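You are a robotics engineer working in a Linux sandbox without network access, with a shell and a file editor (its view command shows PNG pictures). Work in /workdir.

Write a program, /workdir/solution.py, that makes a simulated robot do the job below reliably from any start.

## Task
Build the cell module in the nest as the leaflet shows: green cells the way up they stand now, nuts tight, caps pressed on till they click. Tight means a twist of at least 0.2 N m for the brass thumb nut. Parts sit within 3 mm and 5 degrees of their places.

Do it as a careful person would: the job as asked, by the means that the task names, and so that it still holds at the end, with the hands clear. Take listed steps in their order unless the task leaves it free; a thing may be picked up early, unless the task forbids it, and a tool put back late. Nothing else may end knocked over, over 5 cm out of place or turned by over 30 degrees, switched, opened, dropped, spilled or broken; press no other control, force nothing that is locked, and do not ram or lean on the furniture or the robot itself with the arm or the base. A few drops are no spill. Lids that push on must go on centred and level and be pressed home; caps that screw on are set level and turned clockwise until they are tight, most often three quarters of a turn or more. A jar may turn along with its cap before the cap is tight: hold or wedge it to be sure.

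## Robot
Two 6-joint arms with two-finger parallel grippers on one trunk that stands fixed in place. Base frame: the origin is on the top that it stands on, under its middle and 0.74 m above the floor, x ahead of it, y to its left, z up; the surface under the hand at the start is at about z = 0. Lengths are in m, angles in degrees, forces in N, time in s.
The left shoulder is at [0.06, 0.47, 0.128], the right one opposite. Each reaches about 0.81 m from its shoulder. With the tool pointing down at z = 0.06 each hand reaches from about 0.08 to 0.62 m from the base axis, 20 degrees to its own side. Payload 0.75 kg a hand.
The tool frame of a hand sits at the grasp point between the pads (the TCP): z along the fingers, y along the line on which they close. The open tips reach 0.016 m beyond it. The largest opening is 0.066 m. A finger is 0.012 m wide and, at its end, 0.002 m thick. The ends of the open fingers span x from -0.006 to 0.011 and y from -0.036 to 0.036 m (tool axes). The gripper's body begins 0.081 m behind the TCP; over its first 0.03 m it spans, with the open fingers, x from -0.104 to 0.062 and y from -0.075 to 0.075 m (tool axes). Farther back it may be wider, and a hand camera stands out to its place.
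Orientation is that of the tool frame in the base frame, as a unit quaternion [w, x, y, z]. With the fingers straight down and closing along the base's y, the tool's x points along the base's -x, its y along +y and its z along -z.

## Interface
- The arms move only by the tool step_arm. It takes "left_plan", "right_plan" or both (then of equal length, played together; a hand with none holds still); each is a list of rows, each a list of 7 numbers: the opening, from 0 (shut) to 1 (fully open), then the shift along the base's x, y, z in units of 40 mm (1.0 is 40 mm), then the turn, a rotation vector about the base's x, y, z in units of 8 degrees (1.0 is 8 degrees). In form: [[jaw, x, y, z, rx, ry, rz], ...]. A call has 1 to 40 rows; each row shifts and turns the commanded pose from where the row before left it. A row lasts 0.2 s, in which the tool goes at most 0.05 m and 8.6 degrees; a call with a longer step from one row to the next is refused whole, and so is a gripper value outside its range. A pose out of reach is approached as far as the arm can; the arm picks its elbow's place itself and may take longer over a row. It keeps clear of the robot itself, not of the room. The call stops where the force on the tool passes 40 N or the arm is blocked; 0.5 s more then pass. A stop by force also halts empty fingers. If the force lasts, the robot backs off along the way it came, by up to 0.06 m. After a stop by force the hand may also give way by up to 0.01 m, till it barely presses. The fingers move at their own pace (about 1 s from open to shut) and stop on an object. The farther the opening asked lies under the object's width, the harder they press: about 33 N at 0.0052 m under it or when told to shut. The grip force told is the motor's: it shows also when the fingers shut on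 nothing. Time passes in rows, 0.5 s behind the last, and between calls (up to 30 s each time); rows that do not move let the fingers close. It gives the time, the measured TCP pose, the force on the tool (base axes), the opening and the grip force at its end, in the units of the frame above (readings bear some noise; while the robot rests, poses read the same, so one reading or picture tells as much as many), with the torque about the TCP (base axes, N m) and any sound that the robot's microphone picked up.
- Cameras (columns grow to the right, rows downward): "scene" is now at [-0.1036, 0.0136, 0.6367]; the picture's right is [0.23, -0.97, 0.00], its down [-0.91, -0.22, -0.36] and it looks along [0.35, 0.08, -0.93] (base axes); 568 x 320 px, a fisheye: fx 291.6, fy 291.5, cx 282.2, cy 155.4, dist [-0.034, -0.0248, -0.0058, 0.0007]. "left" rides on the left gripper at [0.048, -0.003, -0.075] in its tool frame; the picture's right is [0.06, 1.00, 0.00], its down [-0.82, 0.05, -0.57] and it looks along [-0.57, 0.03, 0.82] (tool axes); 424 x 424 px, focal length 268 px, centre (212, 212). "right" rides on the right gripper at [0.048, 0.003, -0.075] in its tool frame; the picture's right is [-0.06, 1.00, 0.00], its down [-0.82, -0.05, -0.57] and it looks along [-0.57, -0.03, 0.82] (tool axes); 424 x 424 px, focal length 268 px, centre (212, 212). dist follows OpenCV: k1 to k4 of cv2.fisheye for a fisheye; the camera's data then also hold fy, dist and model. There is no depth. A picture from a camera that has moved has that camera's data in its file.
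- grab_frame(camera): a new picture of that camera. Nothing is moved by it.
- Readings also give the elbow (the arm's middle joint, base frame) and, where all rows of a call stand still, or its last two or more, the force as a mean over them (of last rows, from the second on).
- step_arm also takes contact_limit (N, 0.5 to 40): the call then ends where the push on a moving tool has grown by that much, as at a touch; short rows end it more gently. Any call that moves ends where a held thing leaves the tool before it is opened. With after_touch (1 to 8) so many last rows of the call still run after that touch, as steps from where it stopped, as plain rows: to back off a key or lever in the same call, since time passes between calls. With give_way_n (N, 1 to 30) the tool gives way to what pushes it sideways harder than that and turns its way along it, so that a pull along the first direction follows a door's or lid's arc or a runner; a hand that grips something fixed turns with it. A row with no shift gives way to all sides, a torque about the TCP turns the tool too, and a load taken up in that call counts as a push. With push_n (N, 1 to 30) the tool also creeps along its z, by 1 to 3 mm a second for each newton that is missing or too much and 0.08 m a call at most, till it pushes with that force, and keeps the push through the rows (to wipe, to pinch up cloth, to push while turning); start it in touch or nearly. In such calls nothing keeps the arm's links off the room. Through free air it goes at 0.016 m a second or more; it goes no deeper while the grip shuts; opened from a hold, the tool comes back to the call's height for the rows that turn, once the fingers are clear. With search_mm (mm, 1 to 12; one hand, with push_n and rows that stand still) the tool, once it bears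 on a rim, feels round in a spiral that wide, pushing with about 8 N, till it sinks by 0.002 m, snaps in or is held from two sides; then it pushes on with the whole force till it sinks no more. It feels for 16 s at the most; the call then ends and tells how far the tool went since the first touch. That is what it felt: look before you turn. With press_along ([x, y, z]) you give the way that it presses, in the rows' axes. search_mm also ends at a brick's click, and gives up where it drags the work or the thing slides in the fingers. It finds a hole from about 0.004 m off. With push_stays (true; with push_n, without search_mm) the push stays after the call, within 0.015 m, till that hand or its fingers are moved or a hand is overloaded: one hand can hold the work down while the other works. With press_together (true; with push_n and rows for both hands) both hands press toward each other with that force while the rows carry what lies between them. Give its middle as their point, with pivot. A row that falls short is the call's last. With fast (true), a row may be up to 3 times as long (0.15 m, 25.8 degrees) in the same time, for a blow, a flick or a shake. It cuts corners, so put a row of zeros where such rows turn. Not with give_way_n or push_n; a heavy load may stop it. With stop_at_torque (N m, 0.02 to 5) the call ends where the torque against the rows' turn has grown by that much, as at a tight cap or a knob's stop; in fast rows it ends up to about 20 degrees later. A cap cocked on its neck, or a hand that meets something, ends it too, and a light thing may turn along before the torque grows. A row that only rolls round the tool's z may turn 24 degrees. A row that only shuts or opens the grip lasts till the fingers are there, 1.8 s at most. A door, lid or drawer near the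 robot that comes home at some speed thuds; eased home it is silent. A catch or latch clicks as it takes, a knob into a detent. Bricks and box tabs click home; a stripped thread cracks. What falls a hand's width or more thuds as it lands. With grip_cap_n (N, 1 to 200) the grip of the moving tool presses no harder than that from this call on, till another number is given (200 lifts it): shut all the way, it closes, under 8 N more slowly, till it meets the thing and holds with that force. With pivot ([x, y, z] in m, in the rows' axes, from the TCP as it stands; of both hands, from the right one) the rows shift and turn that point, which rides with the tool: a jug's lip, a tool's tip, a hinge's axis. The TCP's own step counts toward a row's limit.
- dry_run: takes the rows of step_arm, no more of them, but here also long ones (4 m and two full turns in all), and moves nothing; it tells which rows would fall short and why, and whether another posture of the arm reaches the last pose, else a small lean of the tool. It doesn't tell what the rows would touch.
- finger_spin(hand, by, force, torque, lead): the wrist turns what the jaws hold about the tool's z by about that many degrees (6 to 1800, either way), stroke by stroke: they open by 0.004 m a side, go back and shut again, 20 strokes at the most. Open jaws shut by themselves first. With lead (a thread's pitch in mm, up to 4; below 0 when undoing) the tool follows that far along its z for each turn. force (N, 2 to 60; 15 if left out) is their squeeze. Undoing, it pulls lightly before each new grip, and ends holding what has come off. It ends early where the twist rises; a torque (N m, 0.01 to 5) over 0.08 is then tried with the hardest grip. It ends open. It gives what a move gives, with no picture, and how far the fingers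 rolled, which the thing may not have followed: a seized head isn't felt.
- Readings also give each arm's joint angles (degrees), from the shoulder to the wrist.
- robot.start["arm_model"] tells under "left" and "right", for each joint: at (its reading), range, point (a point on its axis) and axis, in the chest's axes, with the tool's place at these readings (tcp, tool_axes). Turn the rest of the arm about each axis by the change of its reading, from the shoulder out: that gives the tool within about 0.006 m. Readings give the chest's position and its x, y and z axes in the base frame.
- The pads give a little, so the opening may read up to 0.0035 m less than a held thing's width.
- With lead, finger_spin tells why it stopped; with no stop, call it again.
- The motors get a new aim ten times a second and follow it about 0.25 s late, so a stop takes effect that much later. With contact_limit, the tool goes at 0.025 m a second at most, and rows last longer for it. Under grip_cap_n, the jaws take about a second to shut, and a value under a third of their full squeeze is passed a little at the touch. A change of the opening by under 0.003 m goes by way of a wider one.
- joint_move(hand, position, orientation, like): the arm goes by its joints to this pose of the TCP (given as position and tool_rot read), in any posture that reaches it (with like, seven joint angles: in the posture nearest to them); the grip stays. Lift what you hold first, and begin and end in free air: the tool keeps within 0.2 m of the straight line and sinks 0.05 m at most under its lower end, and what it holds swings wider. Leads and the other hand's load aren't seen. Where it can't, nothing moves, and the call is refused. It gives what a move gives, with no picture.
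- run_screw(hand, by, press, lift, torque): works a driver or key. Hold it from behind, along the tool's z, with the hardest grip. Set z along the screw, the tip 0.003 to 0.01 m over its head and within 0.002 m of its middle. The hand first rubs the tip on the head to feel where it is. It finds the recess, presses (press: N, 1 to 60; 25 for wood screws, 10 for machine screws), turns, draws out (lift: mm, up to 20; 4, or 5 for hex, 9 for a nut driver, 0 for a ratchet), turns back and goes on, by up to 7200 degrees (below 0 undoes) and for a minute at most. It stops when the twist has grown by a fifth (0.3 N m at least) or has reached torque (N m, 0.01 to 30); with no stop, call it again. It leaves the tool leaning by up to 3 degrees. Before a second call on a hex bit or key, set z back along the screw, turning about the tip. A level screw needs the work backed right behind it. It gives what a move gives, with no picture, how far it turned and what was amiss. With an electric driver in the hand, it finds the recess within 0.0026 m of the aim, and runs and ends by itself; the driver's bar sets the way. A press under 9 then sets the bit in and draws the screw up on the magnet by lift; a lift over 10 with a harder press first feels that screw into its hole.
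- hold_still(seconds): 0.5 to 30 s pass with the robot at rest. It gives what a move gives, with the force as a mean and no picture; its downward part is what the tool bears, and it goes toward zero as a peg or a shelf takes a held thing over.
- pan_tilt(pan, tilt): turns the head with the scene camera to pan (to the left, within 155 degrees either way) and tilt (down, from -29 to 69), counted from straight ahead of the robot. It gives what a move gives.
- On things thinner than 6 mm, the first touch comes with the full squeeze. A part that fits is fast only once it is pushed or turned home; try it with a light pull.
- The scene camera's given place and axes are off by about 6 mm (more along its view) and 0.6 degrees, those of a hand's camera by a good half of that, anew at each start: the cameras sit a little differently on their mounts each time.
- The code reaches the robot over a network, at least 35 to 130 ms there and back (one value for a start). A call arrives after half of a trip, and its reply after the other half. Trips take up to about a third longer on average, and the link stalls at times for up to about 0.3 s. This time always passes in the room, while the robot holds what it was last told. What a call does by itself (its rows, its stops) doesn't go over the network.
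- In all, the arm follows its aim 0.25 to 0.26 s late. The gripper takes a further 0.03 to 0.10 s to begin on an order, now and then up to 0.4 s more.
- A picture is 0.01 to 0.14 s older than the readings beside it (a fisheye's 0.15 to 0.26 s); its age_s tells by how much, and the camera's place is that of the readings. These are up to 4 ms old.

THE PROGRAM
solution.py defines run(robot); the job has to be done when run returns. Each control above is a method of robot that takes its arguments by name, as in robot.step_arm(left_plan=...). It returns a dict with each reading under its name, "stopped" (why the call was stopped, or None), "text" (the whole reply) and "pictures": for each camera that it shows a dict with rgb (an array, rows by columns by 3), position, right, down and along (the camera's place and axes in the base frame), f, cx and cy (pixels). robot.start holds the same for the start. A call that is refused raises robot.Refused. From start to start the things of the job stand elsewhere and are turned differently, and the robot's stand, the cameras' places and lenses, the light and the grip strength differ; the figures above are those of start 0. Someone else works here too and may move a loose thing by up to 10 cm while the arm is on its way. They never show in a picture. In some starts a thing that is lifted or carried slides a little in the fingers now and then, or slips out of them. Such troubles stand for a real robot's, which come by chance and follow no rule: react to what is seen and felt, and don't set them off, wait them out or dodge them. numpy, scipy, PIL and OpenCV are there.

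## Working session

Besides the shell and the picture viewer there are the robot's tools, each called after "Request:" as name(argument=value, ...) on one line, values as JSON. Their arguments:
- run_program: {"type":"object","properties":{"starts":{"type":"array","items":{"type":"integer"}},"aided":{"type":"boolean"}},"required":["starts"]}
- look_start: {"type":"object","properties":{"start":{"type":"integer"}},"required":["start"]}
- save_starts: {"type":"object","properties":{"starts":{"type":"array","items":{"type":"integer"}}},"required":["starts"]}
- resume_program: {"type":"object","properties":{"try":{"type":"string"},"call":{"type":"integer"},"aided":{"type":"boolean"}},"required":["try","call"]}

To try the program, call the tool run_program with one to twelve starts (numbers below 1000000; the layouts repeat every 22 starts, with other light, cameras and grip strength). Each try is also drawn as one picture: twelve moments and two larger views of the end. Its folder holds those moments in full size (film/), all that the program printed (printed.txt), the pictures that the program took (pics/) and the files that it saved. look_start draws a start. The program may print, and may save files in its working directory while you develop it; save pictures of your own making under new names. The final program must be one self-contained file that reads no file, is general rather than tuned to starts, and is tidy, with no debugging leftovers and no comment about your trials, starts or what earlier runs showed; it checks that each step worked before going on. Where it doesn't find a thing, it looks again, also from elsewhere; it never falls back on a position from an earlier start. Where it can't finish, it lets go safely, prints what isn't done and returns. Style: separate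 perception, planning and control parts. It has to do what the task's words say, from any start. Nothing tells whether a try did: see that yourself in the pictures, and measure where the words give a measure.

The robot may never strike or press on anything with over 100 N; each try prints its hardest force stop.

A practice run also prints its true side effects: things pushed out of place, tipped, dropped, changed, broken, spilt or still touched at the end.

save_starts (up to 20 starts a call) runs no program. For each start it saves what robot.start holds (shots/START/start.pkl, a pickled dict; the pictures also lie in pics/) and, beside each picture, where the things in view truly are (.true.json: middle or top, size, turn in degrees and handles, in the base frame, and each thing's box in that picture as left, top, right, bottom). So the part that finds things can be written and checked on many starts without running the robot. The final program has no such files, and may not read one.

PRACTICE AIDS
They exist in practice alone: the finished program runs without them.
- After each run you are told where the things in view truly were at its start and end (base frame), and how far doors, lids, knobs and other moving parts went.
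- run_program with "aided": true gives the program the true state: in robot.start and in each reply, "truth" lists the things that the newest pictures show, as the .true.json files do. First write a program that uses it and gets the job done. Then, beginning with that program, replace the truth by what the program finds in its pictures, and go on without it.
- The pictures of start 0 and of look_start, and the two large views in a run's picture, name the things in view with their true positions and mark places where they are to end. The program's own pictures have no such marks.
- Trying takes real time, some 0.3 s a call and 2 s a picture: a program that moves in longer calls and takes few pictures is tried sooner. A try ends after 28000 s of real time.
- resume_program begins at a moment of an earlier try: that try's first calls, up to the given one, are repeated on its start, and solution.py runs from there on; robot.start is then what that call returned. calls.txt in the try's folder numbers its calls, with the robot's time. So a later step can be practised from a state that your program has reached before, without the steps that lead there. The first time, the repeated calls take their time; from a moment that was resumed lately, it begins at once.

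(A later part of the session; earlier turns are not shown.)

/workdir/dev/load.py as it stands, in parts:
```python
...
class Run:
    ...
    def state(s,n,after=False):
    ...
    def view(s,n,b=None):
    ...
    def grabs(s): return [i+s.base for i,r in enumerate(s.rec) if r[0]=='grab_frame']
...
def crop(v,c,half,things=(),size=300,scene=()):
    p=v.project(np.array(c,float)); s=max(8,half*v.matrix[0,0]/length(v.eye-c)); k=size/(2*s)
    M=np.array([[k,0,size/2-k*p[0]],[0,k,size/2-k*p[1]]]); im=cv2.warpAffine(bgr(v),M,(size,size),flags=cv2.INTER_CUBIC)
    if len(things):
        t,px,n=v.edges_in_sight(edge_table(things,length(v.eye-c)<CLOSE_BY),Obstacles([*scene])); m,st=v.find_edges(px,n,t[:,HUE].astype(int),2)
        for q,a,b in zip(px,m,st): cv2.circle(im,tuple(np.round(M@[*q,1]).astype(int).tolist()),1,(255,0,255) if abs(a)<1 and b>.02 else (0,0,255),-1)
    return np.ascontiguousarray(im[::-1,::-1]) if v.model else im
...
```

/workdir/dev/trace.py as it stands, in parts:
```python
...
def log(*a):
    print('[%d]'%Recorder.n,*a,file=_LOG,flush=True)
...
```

Request:
run_program(starts=[81,82,83,84,86,87,88,89,90,91,92,93], aided=true)

```text
start 81: the program ran to its end; ended at 1628 s after 936 calls; force stops 0; side effects: none; picture: runs/041_start81/film.png
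truly, at the start (base frame, m): black cell carrier middle [0.095, -0.232, 0.042], turned -121.0 degrees; green battery cell middle [0.179, 0.023, 0.033], turned -18.0 degrees; green battery cell middle [0.503, -0.072, 0.033], turned -164.0 degrees; green battery cell middle [0.227, 0.035, 0.033], turned -101.0 degrees; green battery cell middle [0.131, 0.122, 0.033], turned 135.0 degrees; green battery cell middle [0.209, -0.053, 0.033], turned -118.0 degrees; green battery cell middle [0.232, 0.336, 0.033], turned 5.0 degrees; green battery cell middle [0.478, 0.15, 0.033], turned -50.0 degrees; green battery cell middle [0.211, 0.187, 0.033], turned 102.0 degrees; green battery cell middle [0.482, 0.23, 0.033], turned -83.0 degrees; green battery cell middle [0.464, 0.086, 0.033], turned 75.0 degrees; green battery cell middle [0.11, 0.023, 0.033], turned 51.0 degrees; green battery cell middle [0.176, 0.065, 0.033], turned -177.0 degrees; black top plate middle [0.299, -0.348, 0.009], turned 7.0 degrees; aluminium busbar middle [0.334, -0.07, 0.024], turned 81.0 degrees; copper busbar middle [0.424, -0.051, 0.021], turned -129.0 degrees
truly, at the end (base frame, m): black cell carrier middle [0.275, -0.1, 0.054], turned -90.0 degrees; green battery cell middle [0.262, -0.15, 0.049], turned -4.0 degrees; green battery cell middle [0.287, -0.139, 0.049], turned -134.0 degrees; green battery cell middle [0.288, -0.095, 0.049], turned -97.0 degrees; green battery cell middle [0.286, -0.161, 0.049], turned 119.0 degrees; green battery cell middle [0.288, -0.051, 0.049], turned -137.0 degrees; green battery cell middle [0.263, -0.106, 0.049], turned -51.0 degrees; green battery cell middle [0.263, -0.039, 0.049], turned -97.0 degrees; green battery cell middle [0.263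, -0.127, 0.049], turned -79.0 degrees; green battery cell middle [0.263, -0.061, 0.049], turned -128.0 degrees; green battery cell middle [0.263, -0.083, 0.049], turned 43.0 degrees; green battery cell middle [0.288, -0.073, 0.049], turned 34.0 degrees; green battery cell middle [0.287, -0.117, 0.049], turned -177.0 degrees; black top plate middle [0.275, -0.101, 0.08], turned 90.0 degrees; aluminium busbar middle [0.275, -0.149, 0.092], turned -90.0 degrees; copper busbar middle [0.275, -0.052, 0.092], turned 90.0 degrees
The module is built.

start 82: the program ran to its end; ended at 1607 s after 934 calls; force stops 0; side effects: none; picture: runs/041_start82/film.png
truly, at the start (base frame, m): black cell carrier middle [0.306, -0.18, 0.042], turned -85.0 degrees; green battery cell middle [0.451, 0.295, 0.033], turned 55.0 degrees; green battery cell middle [0.214, 0.256, 0.033], turned 8.0 degrees; green battery cell middle [0.127, 0.341, 0.033], turned -84.0 degrees; green battery cell middle [0.205, 0.126, 0.033], turned -140.0 degrees; green battery cell middle [0.139, 0.208, 0.033], turned -26.0 degrees; green battery cell middle [0.489, 0.367, 0.033], turned 56.0 degrees; green battery cell middle [0.225, 0.533, 0.033], turned -72.0 degrees; green battery cell middle [0.252, 0.471, 0.033], turned -13.0 degrees; green battery cell middle [0.491, 0.104, 0.033], turned -65.0 degrees; green battery cell middle [0.503, 0.222, 0.033], turned -50.0 degrees; green battery cell middle [0.31, 0.243, 0.033], turned -157.0 degrees; green battery cell middle [0.194, 0.369, 0.033], turned -86.0 degrees; black top plate middle [0.39, -0.16, 0.009], turned -90.0 degrees; aluminium busbar middle [0.283, 0.059, 0.023], turned -82.0 degrees; copper busbar middle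 [0.467, -0.001, 0.014], turned 108.0 degrees
truly, at the end (base frame, m): black cell carrier middle [0.275, 0.1, 0.054], turned 90.0 degrees; green battery cell middle [0.262, 0.05, 0.049], turned 150.0 degrees; black top plate middle [0.275, 0.1, 0.08], turned -90.0 degrees; aluminium busbar middle [0.275, 0.052, 0.092], turned -90.0 degrees; copper busbar middle [0.275, 0.15, 0.092], turned 89.0 degrees; brass thumb nut middle [0.276, 0.184, 0.092], turned -154.0 degrees; red terminal cap middle [0.275, 0.065, 0.099], turned 102.0 degrees; brass thumb nut middle [0.275, 0.016, 0.092], turned -15.0 degrees; black terminal cap middle [0.275, 0.137, 0.099], turned -16.0 degrees; supply tray middle [0.335, 0.355, 0.011], turned -90.0 degrees
The module is built.

start 83: the program ran to its end; ended at 2202 s after 1063 calls; force stops 0; side effects: none; picture: runs/041_start83/film.png
truly, at the start (base frame, m): black cell carrier middle [0.078, -0.149, 0.042], turned -141.0 degrees; green battery cell middle [0.438, 0.403, 0.033], turned 74.0 degrees; green battery cell middle [0.279, 0.512, 0.033], turned -32.0 degrees; green battery cell middle [0.105, 0.253, 0.009], turned 3.0 degrees; green battery cell middle [0.458, 0.357, 0.033], turned -94.0 degrees; green battery cell middle [0.15, 0.328, 0.033], turned -116.0 degrees; green battery cell middle [0.422, 0.301, 0.033], turned 135.0 degrees; green battery cell middle [0.396, 0.405, 0.033], turned -48.0 degrees; green battery cell middle [0.163, 0.167, 0.033], turned 9.0 degrees; green battery cell middle [0.181, 0.489, 0.033], turned 131.0 degrees; green battery cell middle [0.45, 0.154, 0.033], turned -77.0 degrees; green battery cell middle [0.091, 0.321, 0.033], turned -113.0 degrees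; green battery cell middle [0.152, 0.282, 0.033], turned 148.0 degrees; black top plate middle [0.246, -0.296, 0.009], turned 109.0 degrees; aluminium busbar middle [0.299, 0.107, 0.008], turned 90.0 degrees; copper busbar middle [0.381, 0.131, 0.025], turned -90.0 degrees
truly, at the end (base frame, m): black cell carrier middle [0.224, 0.101, 0.054], turned 90.0 degrees; green battery cell middle [0.212, 0.095, 0.049], turned -151.0 degrees; green battery cell middle [0.212, 0.117, 0.049], turned -47.0 degrees; green battery cell middle [0.212, 0.139, 0.049], turned 131.0 degrees; black top plate middle [0.224, 0.1, 0.08], turned 90.0 degrees; aluminium busbar middle [0.224, 0.051, 0.092], turned -91.0 degrees; copper busbar middle [0.225, 0.149, 0.092], turned 90.0 degrees; brass thumb nut middle [0.224, 0.185, 0.092], turned -132.0 degrees; supply tray middle [0.285, 0.355, 0.011], turned -90.0 degrees; clipboard middle [0.535, 0.59, 0.009], turned -87.0 degrees
cut short at 17

start 84: the program ran to its end; ended at 1859 s after 1035 calls; force stops 0; side effects: none; picture: runs/041_start84/film.png
truly, at the start (base frame, m): black cell carrier middle [0.245, -0.17, 0.042], turned -101.0 degrees; green battery cell middle [0.346, 0.478, 0.033], turned -157.0 degrees; green battery cell middle [0.485, 0.152, 0.033], turned -111.0 degrees; green battery cell middle [0.489, 0.212, 0.033], turned 112.0 degrees; green battery cell middle [0.52, 0.382, 0.033], turned -96.0 degrees; green battery cell middle [0.136, 0.311, 0.033], turned 101.0 degrees; green battery cell middle [0.236, 0.463, 0.033], turned 128.0 degrees; green battery cell middle [0.059, 0.271, 0.033], turned -98.0 degrees; green battery cell middle [0.213, 0.197, 0.033], turned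 -115.0 degrees; green battery cell middle [0.207, 0.269, 0.033], turned -145.0 degrees; green battery cell middle [0.226, 0.512, 0.009], turned 103.0 degrees; green battery cell middle [0.351, 0.216, 0.009], turned 178.0 degrees; green battery cell middle [0.377, 0.292, 0.038], turned -9.0 degrees; black top plate middle [0.349, -0.185, 0.009], turned -93.0 degrees; aluminium busbar middle [0.453, 0.322, 0.011], turned -112.0 degrees; copper busbar middle [0.43, 0.007, 0.017], turned -73.0 degrees
truly, at the end (base frame, m): black cell carrier middle [0.275, 0.1, 0.054], turned 90.0 degrees; green battery cell middle [0.263, 0.072, 0.049], turned -174.0 degrees; green battery cell middle [0.263, 0.161, 0.049], turned -10.0 degrees; green battery cell middle [0.287, 0.105, 0.049], turned -140.0 degrees; green battery cell middle [0.262, 0.094, 0.049], turned 24.0 degrees; green battery cell middle [0.287, 0.127, 0.049], turned 69.0 degrees; green battery cell middle [0.287, 0.084, 0.049], turned -68.0 degrees; green battery cell middle [0.287, 0.039, 0.049], turned -148.0 degrees; green battery cell middle [0.287, 0.061, 0.049], turned -143.0 degrees; green battery cell middle [0.263, 0.117, 0.049], turned -54.0 degrees; green battery cell middle [0.262, 0.05, 0.049], turned -13.0 degrees; green battery cell middle [0.263, 0.138, 0.049], turned 4.0 degrees; black top plate middle [0.275, 0.1, 0.08], turned -90.0 degrees; aluminium busbar middle [0.275, 0.051, 0.092], turned -91.0 degrees; copper busbar middle [0.276, 0.149, 0.092], turned 90.0 degrees; brass thumb nut middle [0.275, 0.016, 0.092], turned -145.0 degrees
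The module is built.

start 86: the program ran to its end; ended at 2281 s after 1138 calls; force stops 0; side effects: none; picture: runs/041_start86/film.png
truly, at the start (base frame, m): black cell carrier middle [0.235, -0.275, 0.042], turned -57.0 degrees; green battery cell middle [0.493, 0.238, 0.033], turned -34.0 degrees; green battery cell middle [0.452, 0.35, 0.033], turned -97.0 degrees; green battery cell middle [0.214, 0.228, 0.033], turned 85.0 degrees; green battery cell middle [0.38, 0.496, 0.033], turned -86.0 degrees; green battery cell middle [0.461, 0.386, 0.033], turned 85.0 degrees; green battery cell middle [0.106, 0.322, 0.033], turned 167.0 degrees; green battery cell middle [0.439, 0.221, 0.033], turned 0.0 degrees; green battery cell middle [0.487, 0.292, 0.033], turned 162.0 degrees; green battery cell middle [0.166, 0.306, 0.033], turned -55.0 degrees; green battery cell middle [0.22, 0.31, 0.033], turned 53.0 degrees; green battery cell middle [0.213, 0.165, 0.033], turned -85.0 degrees; green battery cell middle [0.502, 0.171, 0.033], turned 13.0 degrees; black top plate middle [0.414, -0.342, 0.009], turned 120.0 degrees; aluminium busbar middle [0.389, -0.212, 0.011], turned -134.0 degrees; copper busbar middle [0.459, 0.014, 0.016], turned 19.0 degrees
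truly, at the end (base frame, m): black cell carrier middle [0.275, 0.05, 0.054], turned -90.0 degrees; green battery cell middle [0.288, 0.055, 0.049], turned -83.0 degrees; green battery cell middle [0.263, 0.066, 0.049], turned -139.0 degrees; green battery cell middle [0.263, 0.044, 0.049], turned 55.0 degrees; green battery cell middle [0.288, 0.1, 0.049], turned -140.0 degrees; green battery cell middle [0.263, 0.089, 0.049], turned 40.0 degrees; green battery cell middle [0.262, 0.023, 0.049], turned 170.0 degrees; green battery cell middle [0.288, 0.033, 0.049], turned -30.0 degrees; green battery cell middle [0.288, 0.077, 0.049], turned 129.0 degrees; green battery cell middle [0.263, 0.11, 0.049], turned -157.0 degrees; green battery cell middle [0.288, 0.011, 0.049], turned 12.0 degrees; green battery cell middle [0.287, -0.01, 0.049], turned -56.0 degrees; green battery cell middle [0.263, 0.0, 0.049], turned 19.0 degrees; black top plate middle [0.341, 0.028, 0.025], turned -92.0 degrees; aluminium busbar middle [0.389, -0.212, 0.011], turned -134.0 degrees; copper busbar middle [0.091, 0.113, 0.011], turned 90.0 degrees
cut short at 13

start 87: the program ran to its end; ended at 1713 s after 930 calls; force stops 0; side effects: none; picture: runs/041_start87/film.png
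truly, at the start (base frame, m): black cell carrier middle [0.225, -0.356, 0.042], turned 99.0 degrees; green battery cell middle [0.386, 0.15, 0.033], turned -95.0 degrees; green battery cell middle [0.287, 0.403, 0.033], turned -106.0 degrees; green battery cell middle [0.185, 0.061, 0.033], turned 33.0 degrees; green battery cell middle [0.098, 0.024, 0.033], turned -76.0 degrees; green battery cell middle [0.221, 0.158, 0.033], turned -117.0 degrees; green battery cell middle [0.226, 0.277, 0.033], turned -16.0 degrees; green battery cell middle [0.212, 0.447, 0.033], turned 150.0 degrees; green battery cell middle [0.466, 0.153, 0.033], turned 73.0 degrees; green battery cell middle [0.488, 0.319, 0.033], turned 179.0 degrees; green battery cell middle [0.143, 0.216, 0.033], turned -120.0 degrees; green battery cell middle [0.383, 0.41, 0.033], turned -147.0 degrees; green battery cell middle [0.223, 0.371, 0.033], turned -178.0 degrees; black top plate middle [0.461, -0.3, 0.009], turned 102.0 degrees; aluminium busbar middle [0.371, -0.217, 0.016], turned -175.0 degrees; copper busbar middle [0.201, -0.057, 0.011], turned -90.0 degrees
truly, at the end (base frame, m): black cell carrier middle [0.275, 0.0, 0.054], turned 90.0 degrees; green battery cell middle [0.263, 0.016, 0.049], turned -122.0 degrees; green battery cell middle [0.263, 0.061, 0.049], turned 102.0 degrees; green battery cell middle [0.287, -0.017, 0.049], turned -121.0 degrees; green battery cell middle [0.263, -0.006, 0.049], turned -131.0 degrees; green battery cell middle [0.287, 0.005, 0.049], turned -15.0 degrees; green battery cell middle [0.263, 0.039, 0.049], turned 123.0 degrees; green battery cell middle [0.288, 0.028, 0.049], turned 44.0 degrees; green battery cell middle [0.288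, 0.049, 0.049], turned 167.0 degrees; black top plate middle [0.275, 0.0, 0.08], turned 89.0 degrees; aluminium busbar middle [0.275, -0.049, 0.092], turned -90.0 degrees; copper busbar middle [0.276, 0.048, 0.092], turned 90.0 degrees; brass thumb nut middle [0.275, -0.084, 0.092], turned -155.0 degrees; red terminal cap middle [0.275, -0.036, 0.099], turned 90.0 degrees; brass thumb nut middle [0.276, 0.084, 0.092], turned -142.0 degrees; black terminal cap middle [0.276, 0.035, 0.099], turned -170.0 degrees
The module is built.

start 88: the program ran to its end; ended at 2421 s after 1204 calls; force stops 0; side effects: none; picture: runs/041_start88/film.png
truly, at the start (base frame, m): black cell carrier middle [0.093, -0.21, 0.042], turned 77.0 degrees; green battery cell middle [0.562, 0.168, 0.033], turned 51.0 degrees; green battery cell middle [0.473, 0.251, 0.033], turned 120.0 degrees; green battery cell middle [0.124, 0.194, 0.033], turned 103.0 degrees; green battery cell middle [0.46, 0.194, 0.033], turned -31.0 degrees; green battery cell middle [0.254, 0.252, 0.033], turned 150.0 degrees; green battery cell middle [0.294, 0.361, 0.033], turned 69.0 degrees; green battery cell middle [0.506, 0.172, 0.033], turned 167.0 degrees; green battery cell middle [0.177, 0.201, 0.033], turned -159.0 degrees; green battery cell middle [0.112, 0.243, 0.033], turned -80.0 degrees; green battery cell middle [0.279, 0.412, 0.033], turned 82.0 degrees; green battery cell middle [0.212, -0.04, 0.033], turned 7.0 degrees; green battery cell middle [0.138, 0.095, 0.033], turned 58.0 degrees; black top plate middle [0.398, -0.355, 0.009], turned 76.0 degrees; aluminium busbar middle [0.341, -0.331, 0.016], turned 6.0 degrees; copper busbar middle [0.387, 0.039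, 0.022], turned 94.0 degrees
truly, at the end (base frame, m): black cell carrier middle [0.275, -0.05, 0.054], turned -90.0 degrees; green battery cell middle [0.263, -0.099, 0.049], turned -2.0 degrees; green battery cell middle [0.287, -0.022, 0.049], turned 94.0 degrees; green battery cell middle [0.263, 0.011, 0.049], turned 11.0 degrees; green battery cell middle [0.264, -0.033, 0.049], turned -78.0 degrees; green battery cell middle [0.263, -0.077, 0.049], turned -117.0 degrees; green battery cell middle [0.263, -0.011, 0.049], turned 40.0 degrees; green battery cell middle [0.288, -0.11, 0.049], turned 150.0 degrees; green battery cell middle [0.263, -0.055, 0.049], turned -156.0 degrees; green battery cell middle [0.288, -0.088, 0.049], turned -84.0 degrees; green battery cell middle [0.288, -0.066, 0.049], turned 39.0 degrees; green battery cell middle [0.287, 0.0, 0.049], turned 25.0 degrees; green battery cell middle [0.287, -0.044, 0.049], turned 58.0 degrees; black top plate middle [0.362, -0.051, 0.015], turned 96.0 degrees; aluminium busbar middle [0.137, 0.003, 0.011], turned 90.0 degrees; copper busbar middle [0.388, 0.039, 0.022], turned 94.0 degrees
cut short at 13

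start 89: the program ran to its end; ended at 2466 s after 1220 calls; force stops 0; side effects: cm cell1 on the floor; picture: runs/041_start89/film.png
truly, at the start (base frame, m): black cell carrier middle [0.143, -0.121, 0.042], turned 132.0 degrees; green battery cell middle [0.201, 0.065, 0.033], turned -137.0 degrees; green battery cell middle [0.453, 0.21, 0.033], turned 90.0 degrees; green battery cell middle [0.435, 0.281, 0.033], turned 5.0 degrees; green battery cell middle [0.49, 0.178, 0.033], turned -32.0 degrees; green battery cell middle [0.157, 0.144, 0.033], turned 141.0 degrees; green battery cell middle [0.548, 0.218, 0.033], turned -25.0 degrees; green battery cell middle [0.16, 0.053, 0.033], turned -56.0 degrees; green battery cell middle [0.235, 0.168, 0.033], turned 67.0 degrees; green battery cell middle [0.369, 0.143, 0.033], turned 157.0 degrees; green battery cell middle [0.335, 0.404, 0.033], turned 35.0 degrees; green battery cell middle [0.49, 0.221, 0.033], turned -5.0 degrees; green battery cell middle [0.3, 0.36, 0.033], turned -81.0 degrees; black top plate middle [0.342, -0.382, 0.009], turned -52.0 degrees; aluminium busbar middle [0.34, -0.157, 0.017], turned -71.0 degrees; copper busbar middle [0.431, 0.031, 0.025], turned -90.0 degrees
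truly, at the end (base frame, m): black cell carrier middle [0.274, -0.001, 0.054], turned 90.0 degrees; green battery cell middle [-0.726, -0.372, -0.731], turned 110.0 degrees; green battery cell middle [0.262, 0.016, 0.049], turned 61.0 degrees; green battery cell middle [0.287, 0.005, 0.049], turned -26.0 degrees; green battery cell middle [0.263, -0.006, 0.049], turned -96.0 degrees; green battery cell middle [0.287, -0.018, 0.049], turned 154.0 degrees; green battery cell middle [0.286, -0.061, 0.049], turned -68.0 degrees; green battery cell middle [0.287, 0.049, 0.049], turned -45.0 degrees; green battery cell middle [0.262, 0.06, 0.049], turned -38.0 degrees; green battery cell middle [0.262, 0.037, 0.049], turned 99.0 degrees; green battery cell middle [0.287, -0.039, 0.049], turned -12.0 degrees; green battery cell middle [0.262, -0.028, 0.049], turned -125.0 degrees; green battery cell middle [0.287, 0.027, 0.049], turned -110.0 degrees; black top plate middle [0.342, -0.382, 0.009], turned -52.0 degrees; aluminium busbar middle [0.34, -0.157, 0.017], turned -71.0 degrees; copper busbar middle [0.43, 0.031, 0.025], turned -90.0 degrees
cut short at 12

start 90: the program ran to its end; ended at 1458 s after 852 calls; force stops 0; side effects: none; picture: runs/041_start90/film.png
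truly, at the start (base frame, m): black cell carrier middle [0.275, -0.401, 0.042], turned 96.0 degrees; green battery cell middle [0.288, 0.084, 0.033], turned -84.0 degrees; green battery cell middle [0.535, 0.188, 0.033], turned 128.0 degrees; green battery cell middle [0.189, 0.144, 0.033], turned -55.0 degrees; green battery cell middle [0.14, -0.095, 0.033], turned 16.0 degrees; green battery cell middle [0.288, 0.358, 0.009], turned 15.0 degrees; green battery cell middle [0.218, 0.303, 0.033], turned -112.0 degrees; green battery cell middle [0.496, 0.052, 0.033], turned -126.0 degrees; green battery cell middle [0.16, 0.095, 0.033], turned 77.0 degrees; green battery cell middle [0.509, 0.279, 0.033], turned -10.0 degrees; green battery cell middle [0.434, 0.221, 0.033], turned -161.0 degrees; green battery cell middle [0.488, -0.05, 0.033], turned 71.0 degrees; green battery cell middle [0.248, 0.351, 0.033], turned -94.0 degrees; black top plate middle [0.426, -0.32, 0.009], turned -71.0 degrees; aluminium busbar middle [0.394, -0.255, 0.021], turned -15.0 degrees; copper busbar middle [0.376, -0.134, 0.017], turned 46.0 degrees
truly, at the end (base frame, m): black cell carrier middle [0.275, -0.05, 0.054], turned 90.0 degrees; green battery cell middle [0.262, -0.078, 0.049], turned 65.0 degrees; green battery cell middle [0.263, -0.056, 0.049], turned 80.0 degrees; green battery cell middle [0.287, -0.001, 0.049], turned -51.0 degrees; green battery cell middle [0.287, -0.023, 0.049], turned -4.0 degrees; green battery cell middle [0.262, -0.1, 0.049], turned 144.0 degrees; green battery cell middle [0.263, 0.011, 0.049], turned -66.0 degrees; green battery cell middle [0.287, -0.111, 0.049], turned -156.0 degrees; green battery cell middle [0.287, -0.045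, 0.049], turned 78.0 degrees; green battery cell middle [0.262, -0.034, 0.049], turned -50.0 degrees; green battery cell middle [0.263, -0.012, 0.049], turned 150.0 degrees; green battery cell middle [0.287, -0.067, 0.049], turned 101.0 degrees; green battery cell middle [0.287, -0.089, 0.049], turned -122.0 degrees; black top plate middle [0.274, -0.051, 0.08], turned -90.0 degrees; aluminium busbar middle [0.274, -0.1, 0.092], turned -90.0 degrees; copper busbar middle [0.275, -0.001, 0.092], turned 89.0 degrees
The module is built.

start 91: the program ran to its end; ended at 2273 s after 1173 calls; force stops 0; side effects: none; picture: runs/041_start91/film.png
truly, at the start (base frame, m): black cell carrier middle [0.312, -0.268, 0.042], turned -87.0 degrees; green battery cell middle [0.143, 0.09, 0.033], turned -117.0 degrees; green battery cell middle [0.456, 0.247, 0.033], turned 112.0 degrees; green battery cell middle [0.113, 0.235, 0.033], turned -32.0 degrees; green battery cell middle [0.161, -0.005, 0.033], turned -54.0 degrees; green battery cell middle [0.152, 0.25, 0.033], turned -168.0 degrees; green battery cell middle [0.21, 0.127, 0.033], turned 86.0 degrees; green battery cell middle [0.335, 0.234, 0.038], turned -37.0 degrees; green battery cell middle [0.433, 0.175, 0.033], turned 6.0 degrees; green battery cell middle [0.185, 0.211, 0.033], turned 96.0 degrees; green battery cell middle [0.365, 0.408, 0.033], turned -129.0 degrees; green battery cell middle [0.225, 0.347, 0.033], turned -153.0 degrees; green battery cell middle [0.488, 0.01, 0.033], turned 96.0 degrees; black top plate middle [0.193, -0.173, 0.009], turned 110.0 degrees; aluminium busbar middle [0.344, 0.095, 0.022], turned 74.0 degrees; copper busbar middle [0.388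, -0.1, 0.017], turned 84.0 degrees
truly, at the end (base frame, m): black cell carrier middle [0.275, 0.0, 0.054], turned 90.0 degrees; green battery cell middle [0.262, -0.049, 0.049], turned 11.0 degrees; green battery cell middle [0.287, 0.028, 0.049], turned 82.0 degrees; green battery cell middle [0.288, -0.016, 0.049], turned -45.0 degrees; green battery cell middle [0.288, 0.006, 0.049], turned -37.0 degrees; green battery cell middle [0.262, -0.005, 0.049], turned 119.0 degrees; green battery cell middle [0.263, 0.017, 0.049], turned 86.0 degrees; green battery cell middle [0.262, 0.039, 0.049], turned -81.0 degrees; green battery cell middle [0.263, 0.061, 0.049], turned -116.0 degrees; green battery cell middle [0.287, -0.038, 0.049], turned 94.0 degrees; green battery cell middle [0.288, 0.05, 0.049], turned -171.0 degrees; green battery cell middle [0.287, -0.06, 0.049], turned 167.0 degrees; green battery cell middle [0.263, -0.027, 0.049], turned 61.0 degrees; black top plate middle [0.33, -0.063, 0.027], turned 90.0 degrees; aluminium busbar middle [0.344, 0.095, 0.022], turned 75.0 degrees; copper busbar middle [0.388, -0.1, 0.017], turned 84.0 degrees
cut short at 13

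start 92: the program ran to its end; ended at 1671 s after 914 calls; force stops 0; side effects: none; picture: runs/041_start92/film.png
truly, at the start (base frame, m): black cell carrier middle [0.206, -0.23, 0.042], turned 1.0 degrees; green battery cell middle [0.34, 0.413, 0.033], turned 32.0 degrees; green battery cell middle [0.453, 0.209, 0.033], turned 100.0 degrees; green battery cell middle [0.448, 0.289, 0.009], turned -91.0 degrees; green battery cell middle [0.389, 0.405, 0.033], turned 24.0 degrees; green battery cell middle [0.12, 0.196, 0.033], turned -83.0 degrees; green battery cell middle [0.483, 0.132, 0.033], turned 11.0 degrees; green battery cell middle [0.194, 0.258, 0.033], turned 134.0 degrees; green battery cell middle [0.381, 0.111, 0.015], turned 1.0 degrees; green battery cell middle [0.514, 0.307, 0.033], turned -51.0 degrees; green battery cell middle [0.22, 0.436, 0.033], turned 116.0 degrees; green battery cell middle [0.156, -0.049, 0.033], turned -162.0 degrees; green battery cell middle [0.499, 0.222, 0.033], turned -75.0 degrees; black top plate middle [0.439, -0.289, 0.009], turned -77.0 degrees; aluminium busbar middle [0.373, -0.063, 0.017], turned -88.0 degrees; copper busbar middle [0.227, 0.139, 0.02], turned 78.0 degrees
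truly, at the end (base frame, m): black cell carrier middle [0.275, 0.0, 0.054], turned 90.0 degrees; green battery cell middle [0.263, 0.016, 0.049], turned -29.0 degrees; green battery cell middle [0.287, 0.027, 0.049], turned 70.0 degrees; green battery cell middle [0.262, -0.006, 0.049], turned -153.0 degrees; green battery cell middle [0.287, 0.049, 0.049], turned -66.0 degrees; green battery cell middle [0.263, 0.06, 0.049], turned 26.0 degrees; green battery cell middle [0.262, -0.028, 0.049], turned 0.0 degrees; green battery cell middle [0.287, 0.005, 0.049], turned -83.0 degrees; green battery cell middle [0.262, 0.038, 0.049], turned 106.0 degrees; green battery cell middle [0.262, -0.05, 0.049], turned -112.0 degrees; black top plate middle [0.275, -0.001, 0.08], turned -90.0 degrees; aluminium busbar middle [0.274, -0.049, 0.092], turned -90.0 degrees; copper busbar middle [0.275, 0.048, 0.092], turned 91.0 degrees; brass thumb nut middle [0.275, -0.084, 0.092], turned 57.0 degrees; red terminal cap middle [0.274, -0.036, 0.099], turned 106.0 degrees; brass thumb nut middle [0.275, 0.084, 0.092], turned 116.0 degrees
The module is built.

start 93: the program ran to its end; ended at 1590 s after 901 calls; force stops 0; side effects: none; picture: runs/041_start93/film.png
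truly, at the start (base frame, m): black cell carrier middle [0.112, -0.245, 0.042], turned -6.0 degrees; green battery cell middle [0.163, -0.067, 0.033], turned -161.0 degrees; green battery cell middle [0.078, 0.093, 0.033], turned -24.0 degrees; green battery cell middle [0.202, 0.383, 0.033], turned 102.0 degrees; green battery cell middle [0.279, 0.339, 0.033], turned -16.0 degrees; green battery cell middle [0.391, 0.19, 0.033], turned 14.0 degrees; green battery cell middle [0.406, 0.104, 0.033], turned -89.0 degrees; green battery cell middle [0.415, 0.263, 0.033], turned 15.0 degrees; green battery cell middle [0.434, 0.166, 0.033], turned 33.0 degrees; green battery cell middle [0.142, 0.34, 0.033], turned 72.0 degrees; green battery cell middle [0.035, 0.288, 0.033], turned -21.0 degrees; green battery cell middle [0.159, 0.086, 0.033], turned 150.0 degrees; green battery cell middle [0.127, 0.135, 0.033], turned 65.0 degrees; black top plate middle [0.278, -0.376, 0.009], turned -86.0 degrees; aluminium busbar middle [0.313, -0.314, 0.018], turned 123.0 degrees; copper busbar middle [0.438, -0.026, 0.011], turned -85.0 degrees
truly, at the end (base frame, m): black cell carrier middle [0.225, -0.051, 0.054], turned 90.0 degrees; green battery cell middle [0.213, -0.078, 0.049], turned 86.0 degrees; green battery cell middle [0.212, -0.034, 0.049], turned -31.0 degrees; green battery cell middle [0.237, -0.089, 0.049], turned -120.0 degrees; green battery cell middle [0.237, -0.111, 0.049], turned 4.0 degrees; green battery cell middle [0.212, -0.057, 0.049], turned 60.0 degrees; green battery cell middle [0.212, -0.101, 0.049], turned -144.0 degrees; green battery cell middle [0.236, -0.067, 0.049], turned 155.0 degrees; black top plate middle [0.225, -0.051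, 0.08], turned -90.0 degrees; aluminium busbar middle [0.225, -0.099, 0.092], turned -90.0 degrees; copper busbar middle [0.224, -0.002, 0.092], turned 90.0 degrees; brass thumb nut middle [0.225, 0.033, 0.092], turned 139.0 degrees; red terminal cap middle [0.225, -0.086, 0.099], turned -17.0 degrees; brass thumb nut middle [0.224, -0.135, 0.092], turned -85.0 degrees; black terminal cap middle [0.224, -0.015, 0.099], turned 15.0 degrees; supply tray middle [0.285, 0.205, 0.011], turned -90.0 degrees
The module is built.
```

```bash
cd /workdir; for s in 86 88 91; do echo == $s; sed -n '/DROPPED 13/,$p' runs/041_start$s/log.txt | grep -v "bring\|CHECKPOINT\|missing" | cut -c1-170 | head -16; done;  echo == 83; sed -n '/DROPPED 1[67]/,$p' runs/041_start83/log.txt | grep -v "bring\|CHECKPOINT\|missing\|rolled\|shut" | cut -c1-170 | head -30; grep -h SHOVE runs/041*/log.txt | cut -c1-200
```

```text
== 86
[403] DROPPED 13
[403] SETBACK the plate was dropped on purpose
[403]   FORGET plate [327.9  50.4 138.8] [ -0.5  -0.  -90.1]
[414]   found plate 0.52 [339.2  53.4  16.9] [-121.1 -117.8   15. ] tilt 166
[414] PLAN NONE plate ['[339.2  53.4  16.9] [-121.1 -117.8   15. ]']
[414] PLAN NONE nut ['[333.9 150.    3.1] [-6.4 23.   2.6]']
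[414] PLAN copper bar right cost 2.31 via [ 88.  116.5   0. ] [  0.   0. 135.] [453.9  16.1   5.1] [ 4.1  7.4 18.8] lean 24 30 grip [-17.1   0.   31.1] [  0. 150.   0.] o
[416]   confirm copper bar True 0.82 first 0.82 [ 0.67  0.11  0.8  -1.55 -0.58  0.18]
[421]     shut 8.9 [ -7.9 -11.4   0.7]
[422] SETBACK the copper bar slipped out of the fingers
[422]   FORGET copper bar [453.5  14.2  47.4] [ 2.1  7.2 19.1]
[434]   found copper bar 0.81 [443.3   9.1   6. ] [ 0.   0.  22.6] tilt 0
[434] PLAN NONE plate ['[339.2  53.4  16.9] [-121.1 -117.8   15. ]']
[434] PLAN NONE nut ['[333.9 150.    3.1] [-6.4 23.   2.6]']
[434] PLAN copper bar right cost 1.84 via [ 88.  116.5   0. ] [ 0.  0. 90.] [443.3   9.1   6. ] [ 0.   0.  22.6] lean 20 20 grip [-14.7  -1.   31.6] [-41.5 155.1   7.3] o
[436]   confirm copper bar True 0.72 first 0.71 [ 0.13  0.04 -1.67 -0.84  0.07  0.32]
== 88
[464] DROPPED 13
[464] SETBACK the plate was dropped on purpose
[464]   FORGET plate [321.8 -54.8 138.7] [ -0.4  -0.  -89.6]
[484] EVERYWHERE ['plate']
[562] EVERYWHERE ['plate']
[620] SETBACK the plate cannot be found
[640] EVERYWHERE ['plate']
[698] SETBACK the plate cannot be found
[718]   found plate 0.48 [357.6 -55.   33.7] [119.8 126.3   2.7] tilt 174
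[718] PLAN plate right cost 22.01 via [ 309.2 -370.7   74.9] [ 20.4  49.2 -41.8] [357.6 -55.   33.7] [119.8 126.3   2.7] lean 47 78 grip [-61.2   0.   -0.1] [ 0. 50.  0.]
[720]   confirm plate True 0.46 first 0.41 [ 1.08  0.25 -0.32 -0.05 -0.39 -0.77]
[725]     shut 0.0 [2.8 0.6 2.7]
[728]     shut 0.0 [ 2.9  2.9 -5.4]
[729] SETBACK the fingers missed the plate
[729]   FORGET plate [358.7 -54.7  33.4] [120.4 125.2   3. ]
[748] EVERYWHERE ['plate']
== 91
[449] DROPPED 13
[449] SETBACK the plate was dropped on purpose
[449]   FORGET plate [323.6 -61.  138.5] [ -0.   -0.2 -89.8]
[469] EVERYWHERE ['plate']
[543] EVERYWHERE ['plate']
[601] SETBACK the plate cannot be found
[621] EVERYWHERE ['plate']
[678] SETBACK the plate cannot be found
[699] EVERYWHERE ['plate']
[751] SETBACK the plate cannot be found
[771] EVERYWHERE ['plate']
[828] SETBACK the plate cannot be found
[849] EVERYWHERE ['plate']
[906] SETBACK the plate cannot be found
[925] EVERYWHERE ['plate']
[977] SETBACK the plate cannot be found
== 83
[754] DROPPED 17
[754] SETBACK the nut was dropped on purpose
[754]   FORGET nut [169.3   1.  148.3] [  0.3   0.2 -74.5]
[773] EVERYWHERE ['nut']
[851] EVERYWHERE ['nut']
[908] SETBACK the nut cannot be found
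[929] EVERYWHERE ['nut']
[985] SETBACK the nut cannot be found
[1007] EVERYWHERE ['nut']
[1063] SETBACK the nut cannot be found
[451] SHOVE cell [282.4  87.4   8.9] [-69.2 -69.3 -69.2] from [279.3  74.3  28.8] [-116.4 -116.4   20.5] by [ 8.97 45.12] cost 11.0
[471] SHOVE cell [283.7  91.8   8.9] [-69.  -69.4 -69. ] from [286.3 169.   28.8] [-127.3 -119.6   43.5] by [   8.89 -135.71] cost 12.0
[492] SHOVE cell [283.7 -37.9   9.1] [-72.1 -67.7 -71.9] from [283.1  38.3  29. ] [ -84.  -145.6   25.7] by [  8.97 -45.12] cost 2.3
[849] SHOVE black cap [ 64.9 -37.4   8.7] [-39.3  83.4  39.4] from [ 67.7 -49.   28.5] [  84.  -145.6  -25.7] by [20.35 41.26] cost 2.7
```

```bash
cd /workdir/dev && cat > a4.py <<'E'
from load import *
rows=[]
for nm,a,c in (('041_start86',403,(339,30,20)),('041_start88',464,(360,-55,15)),('041_start91',449,(330,-63,25))):
    R=Run(nm); b=R.state(a); vs=[R.view(k,b) for k in [g for g in R.grabs() if g>a][:4]]
    rows.append(np.hstack([crop(v,c,130,[],380) for v in vs]))
cv2.imwrite('/workdir/tmp/m.png',np.vstack(rows))
E
python a4.py; cd ..; for f in $(grep -l SHOVE runs/041*/log.txt); do echo $f; grep -B6 -A7 SHOVE $f | grep -v "CHECKP\|bring" | cut -c1-150; done
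```

```text
runs/041_start83/log.txt
[451]   confirm cell True 0.83 first 0.83 [ 0.9   1.57  0.18  0.64 -0.76 -0.04]
[451]   ENDS cell [0.   0.52] [0. 1.]   [210.1  76.2  17.5] [ 1.  -0.3  0.7]
[451] PLAN NONE cell ['[282.4  87.4   8.9] [-69.2 -69.3 -69.2]']
[451] PLAN NONE cell ['[282.4  87.4   8.9] [-69.2 -69.3 -69.2]']
[451] SHOVE cell [282.4  87.4   8.9] [-69.2 -69.3 -69.2] from [279.3  74.3  28.8] [-116.4 -116.4   20.5] by [ 8.97 45.12] cost 11.0
[453]   confirm cell True 0.78 first 0.78 [-0.04 -1.12  1.13 -1.    0.01 -0.71]
[457]   >> step_arm stopped in row 3 (left hand): the force on the tool changed by as much as w
[459]   FORGET cell [282.4  86.3  10. ] [-70.5 -69.7 -69.2]
[468]   found cell 0.89 [283.3 156.1   8.9] [ 69.3  69.3 -69.3] tilt 90
[471]   confirm cell True 0.81 first 0.81 [ 0.04  0.71 -0.    0.    0.    0.33]
[471]   ENDS cell [ 0.   -0.73] [0. 1.] turned  [283.7  91.8   8.9] [-69.  -69.4 -69. ]
[471] PLAN NONE cell ['[283.7  91.8   8.9] [-69.  -69.4 -69. ]']
[471] PLAN NONE cell ['[283.7  91.8   8.9] [-69.  -69.4 -69. ]']
[471] SHOVE cell [283.7  91.8   8.9] [-69.  -69.4 -69. ] from [286.3 169.   28.8] [-127.3 -119.6   43.5] by [   8.89 -135.71] cost 12.0
[474]   confirm cell True 0.80 first 0.78 [-0.2  -1.55  0.1  -0.09 -0.   -0.23]
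[479]   FORGET cell [283.5  90.3   9. ] [-69.3 -69.4 -69.2]
[487]   found cell 0.74 [287.2  27.7   8.9] [ 72.5  67.1 -72.5] tilt 90
[489]   confirm cell True 0.58 first 0.56 [-0.52 -0.72  1.16  0.94 -0.08 -0.38]
[489]   ENDS cell [-0.22  0.  ] [1. 0.]  unsure [286.7  26.9  10. ] [ 73.5  67.6 -72.3]
[492]   confirm cell True 0.80 first 0.80 [ 1.08  0.03 -1.15 -1.14  0.07  1.15]
[492]   ENDS cell [ 0.   -0.76] [0. 1.] turned  [283.7 -37.9   9.1] [-72.1 -67.7 -71.9]
[492] PLAN NONE cell ['[283.7 -37.9   9.1] [-72.1 -67.7 -71.9]']
[492] PLAN NONE cell ['[283.7 -37.9   9.1] [-72.1 -67.7 -71.9]']
[492] SHOVE cell [283.7 -37.9   9.1] [-72.1 -67.7 -71.9] from [283.1  38.3  29. ] [ -84.  -145.6   25.7] by [  8.97 -45.12] cost 2.3
[496]   confirm cell True 0.73 first 0.73 [-1.02  0.25  0.18  0.96 -0.07 -0.54]
[500]   >> step_arm stopped in row 7 (left hand): the force on the tool changed by as much as w
[502]   FORGET cell [282.6 -37.7   9.3] [-71.7 -66.7 -72.7]
[511]   found cell 0.80 [293.5  21.9   8.9] [ 74.9  65.5 -74.9] tilt 90
[514]   confirm cell True 0.56 first 0.56 [ 0.46 -0.24  1.15  0.72 -0.1  -0.28]
[514]   ENDS cell [-0.14  0.  ] [1. 0.]  unsure [294.   21.7  10. ] [ 75.6  65.9 -74.7]
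runs/041_start87/log.txt
[846]   found black cap 0.81 [ 67.  -35.9   8.7] [-40.1  83.4  40.1] tilt 90
[849]   confirm black cap True 0.56 first 0.56 [-2.07 -1.5  -0.    0.15 -0.12 -0.92]
[849]   ENDS black cap [ 0.   -0.14] [0. 1.]   [ 64.9 -37.4   8.7] [-39.3  83.4  39.4]
[849] PLAN NONE black cap ['[ 64.9 -37.4   8.7] [-39.3  83.4  39.4]']
[849] PLAN NONE black cap ['[ 64.9 -37.4   8.7] [-39.3  83.4  39.4]']
[849] SHOVE black cap [ 64.9 -37.4   8.7] [-39.3  83.4  39.4] from [ 67.7 -49.   28.5] [  84.  -145.6  -25.7] by [20.35 41.26] cost 2.7
[852]   confirm black cap True 0.76 first 0.76 [ 2.08  1.41 -0.    0.14 -0.12  0.07]
[857]   FORGET black cap [ 67.  -36.    8.7] [-39.3  83.3  39.5]
[867]   found black cap 0.64 [85.3 -4.7  8.7] [-30.3  86.2  30.3] tilt 90
[869]   confirm black cap True 0.75 first 0.75 [-0.95 -1.2   0.68  0.65 -0.81 -0.23]
[869]   ENDS black cap [0.74 0.  ] [1. 0.]   [84.4 -5.9  9.4] [-29.8  85.3  30.3]
[869] PLAN black cap left cost 10.75 via [123.  64.   0.] [  0.   0. 135.] [84.4 -5.9  9.4] [-104.   -36.3 -105.9] lean 44 45 grip [10.6  0.  19.1] [ 
```

View /workdir/tmp/m.png

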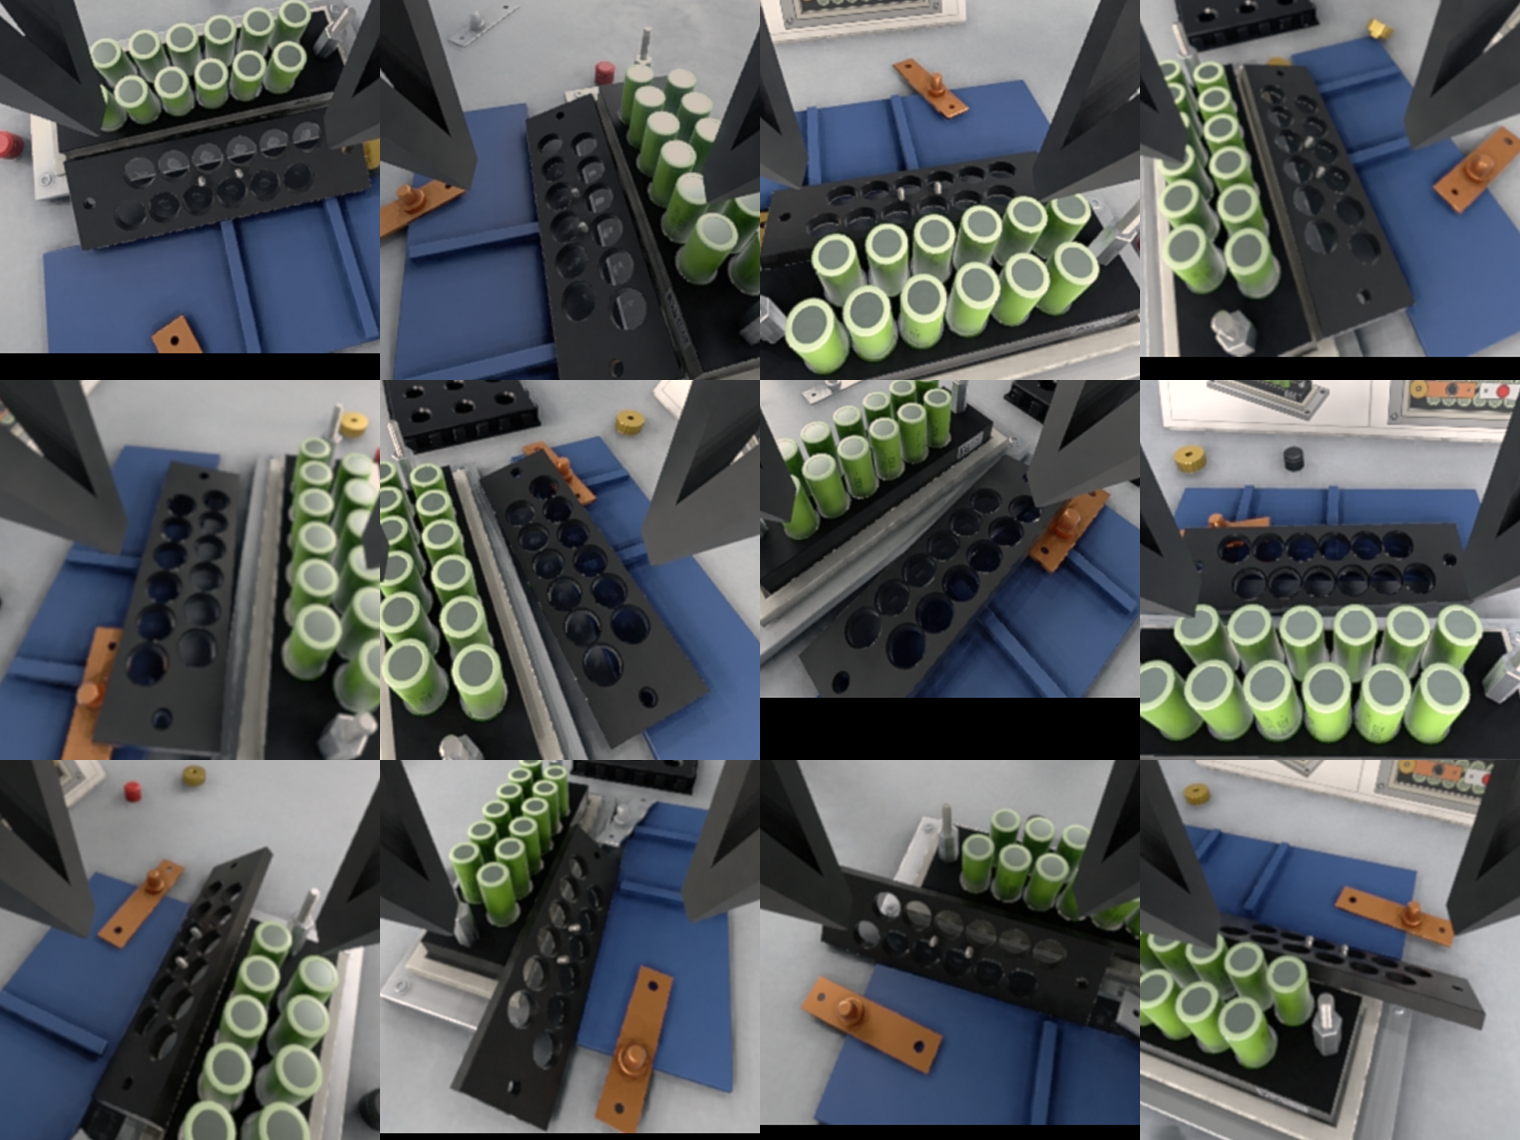

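View /workdir/runs/041_start83/film.png

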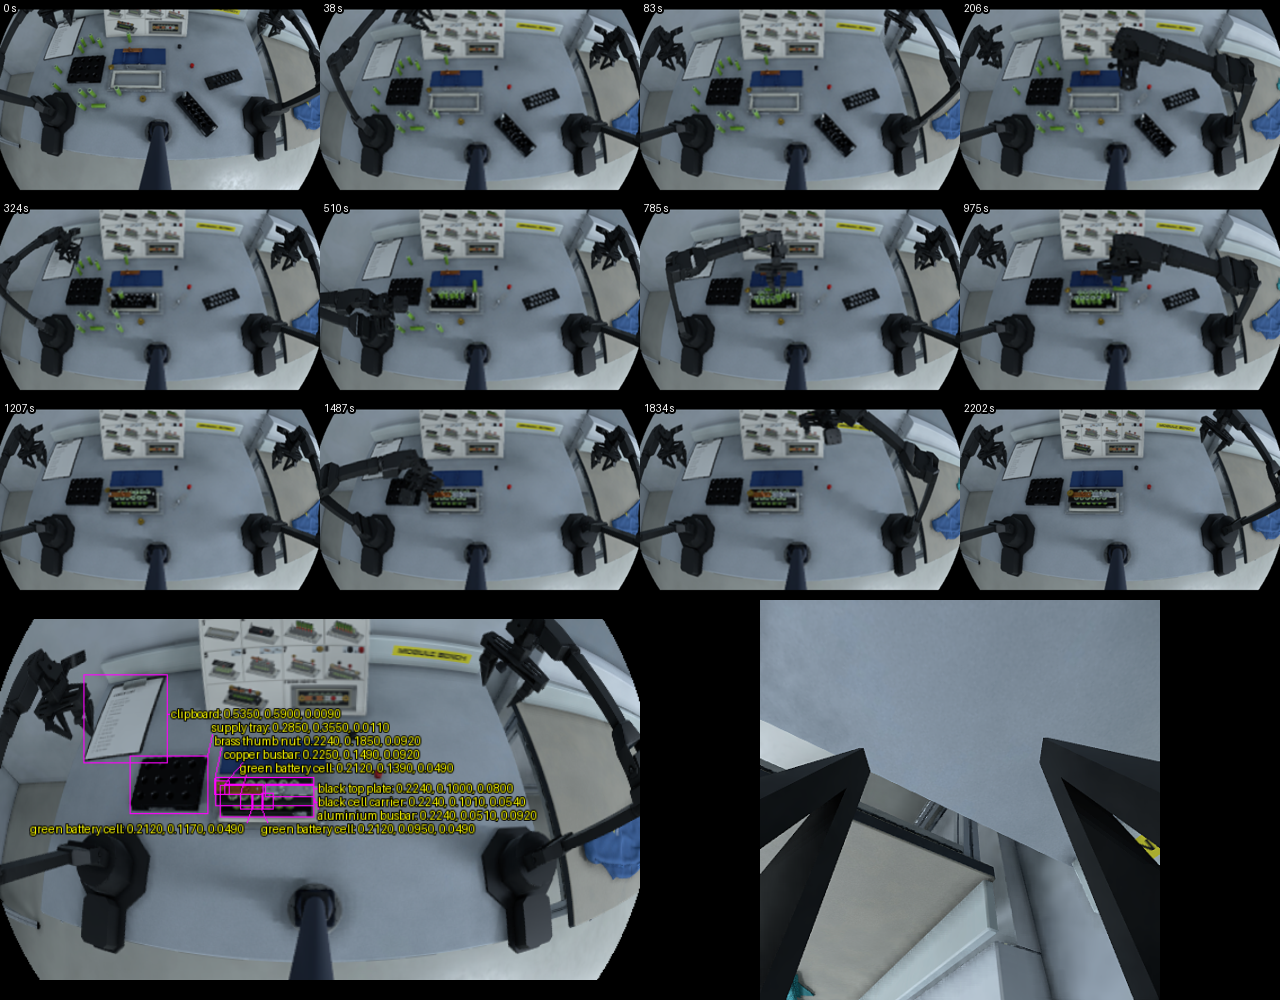

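```bash
cd /workdir/dev && cat > a5.py <<'E'
from load import *
R=Run('041_start83'); seen={}
for i,r in enumerate(R.rec):
    if i>754:
        for t in r[2].get('truth') or []:
            if 'nut' in t['name'] and r[0]=='grab_frame': seen.setdefault(tuple(np.round(t['centre'],2)),[]).append(i)
print({k:v[:12] for k,v in seen.items()})
for nm,a in (('041_start86',403),('041_start88',464),('041_start91',449)):
    R=Run(nm); print([t for r in R.rec[a+3:a+12] for t in r[2].get('truth') or [] if 'plate' in t['name']][-1])
R=Run('041_start89'); print([l for l in open(R.dir+'/log.txt') if 'DROPPED' in l or 'FORGET' in l])
E
python a5.py
```

```text
{}
{'name': 'black top plate', 'centre': [0.338, 0.049, 0.025], 'size': [0.19, 0.058, 0.017], 'yaw': -91.0, 'tilt': 21, 'foot_top_z': [0.006, 0.045]}
{'name': 'black top plate', 'centre': [0.361, -0.05, 0.015], 'size': [0.19, 0.058, 0.017], 'yaw': 95.0, 'tilt': 167, 'foot_top_z': [-0.005, 0.036]}
{'name': 'black top plate', 'centre': [0.33, -0.063, 0.027], 'size': [0.19, 0.058, 0.017], 'yaw': 90.0, 'tilt': 46, 'foot_top_z': [0.0, 0.054]}
['[154] DROPPED 3\n', '[154]   FORGET cell [263.9 -36.8 100.2] [  0.1   0.4 -60.2]\n', '[385] DROPPED 10\n', '[385]   FORGET cell [307.6  -9.6 101.6] [  0.3   0.2 -60.5]\n', '[521]   FORGET cell [260.8 -24.8  55.8] [  5.8  -0.1 164.4]\n']
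```

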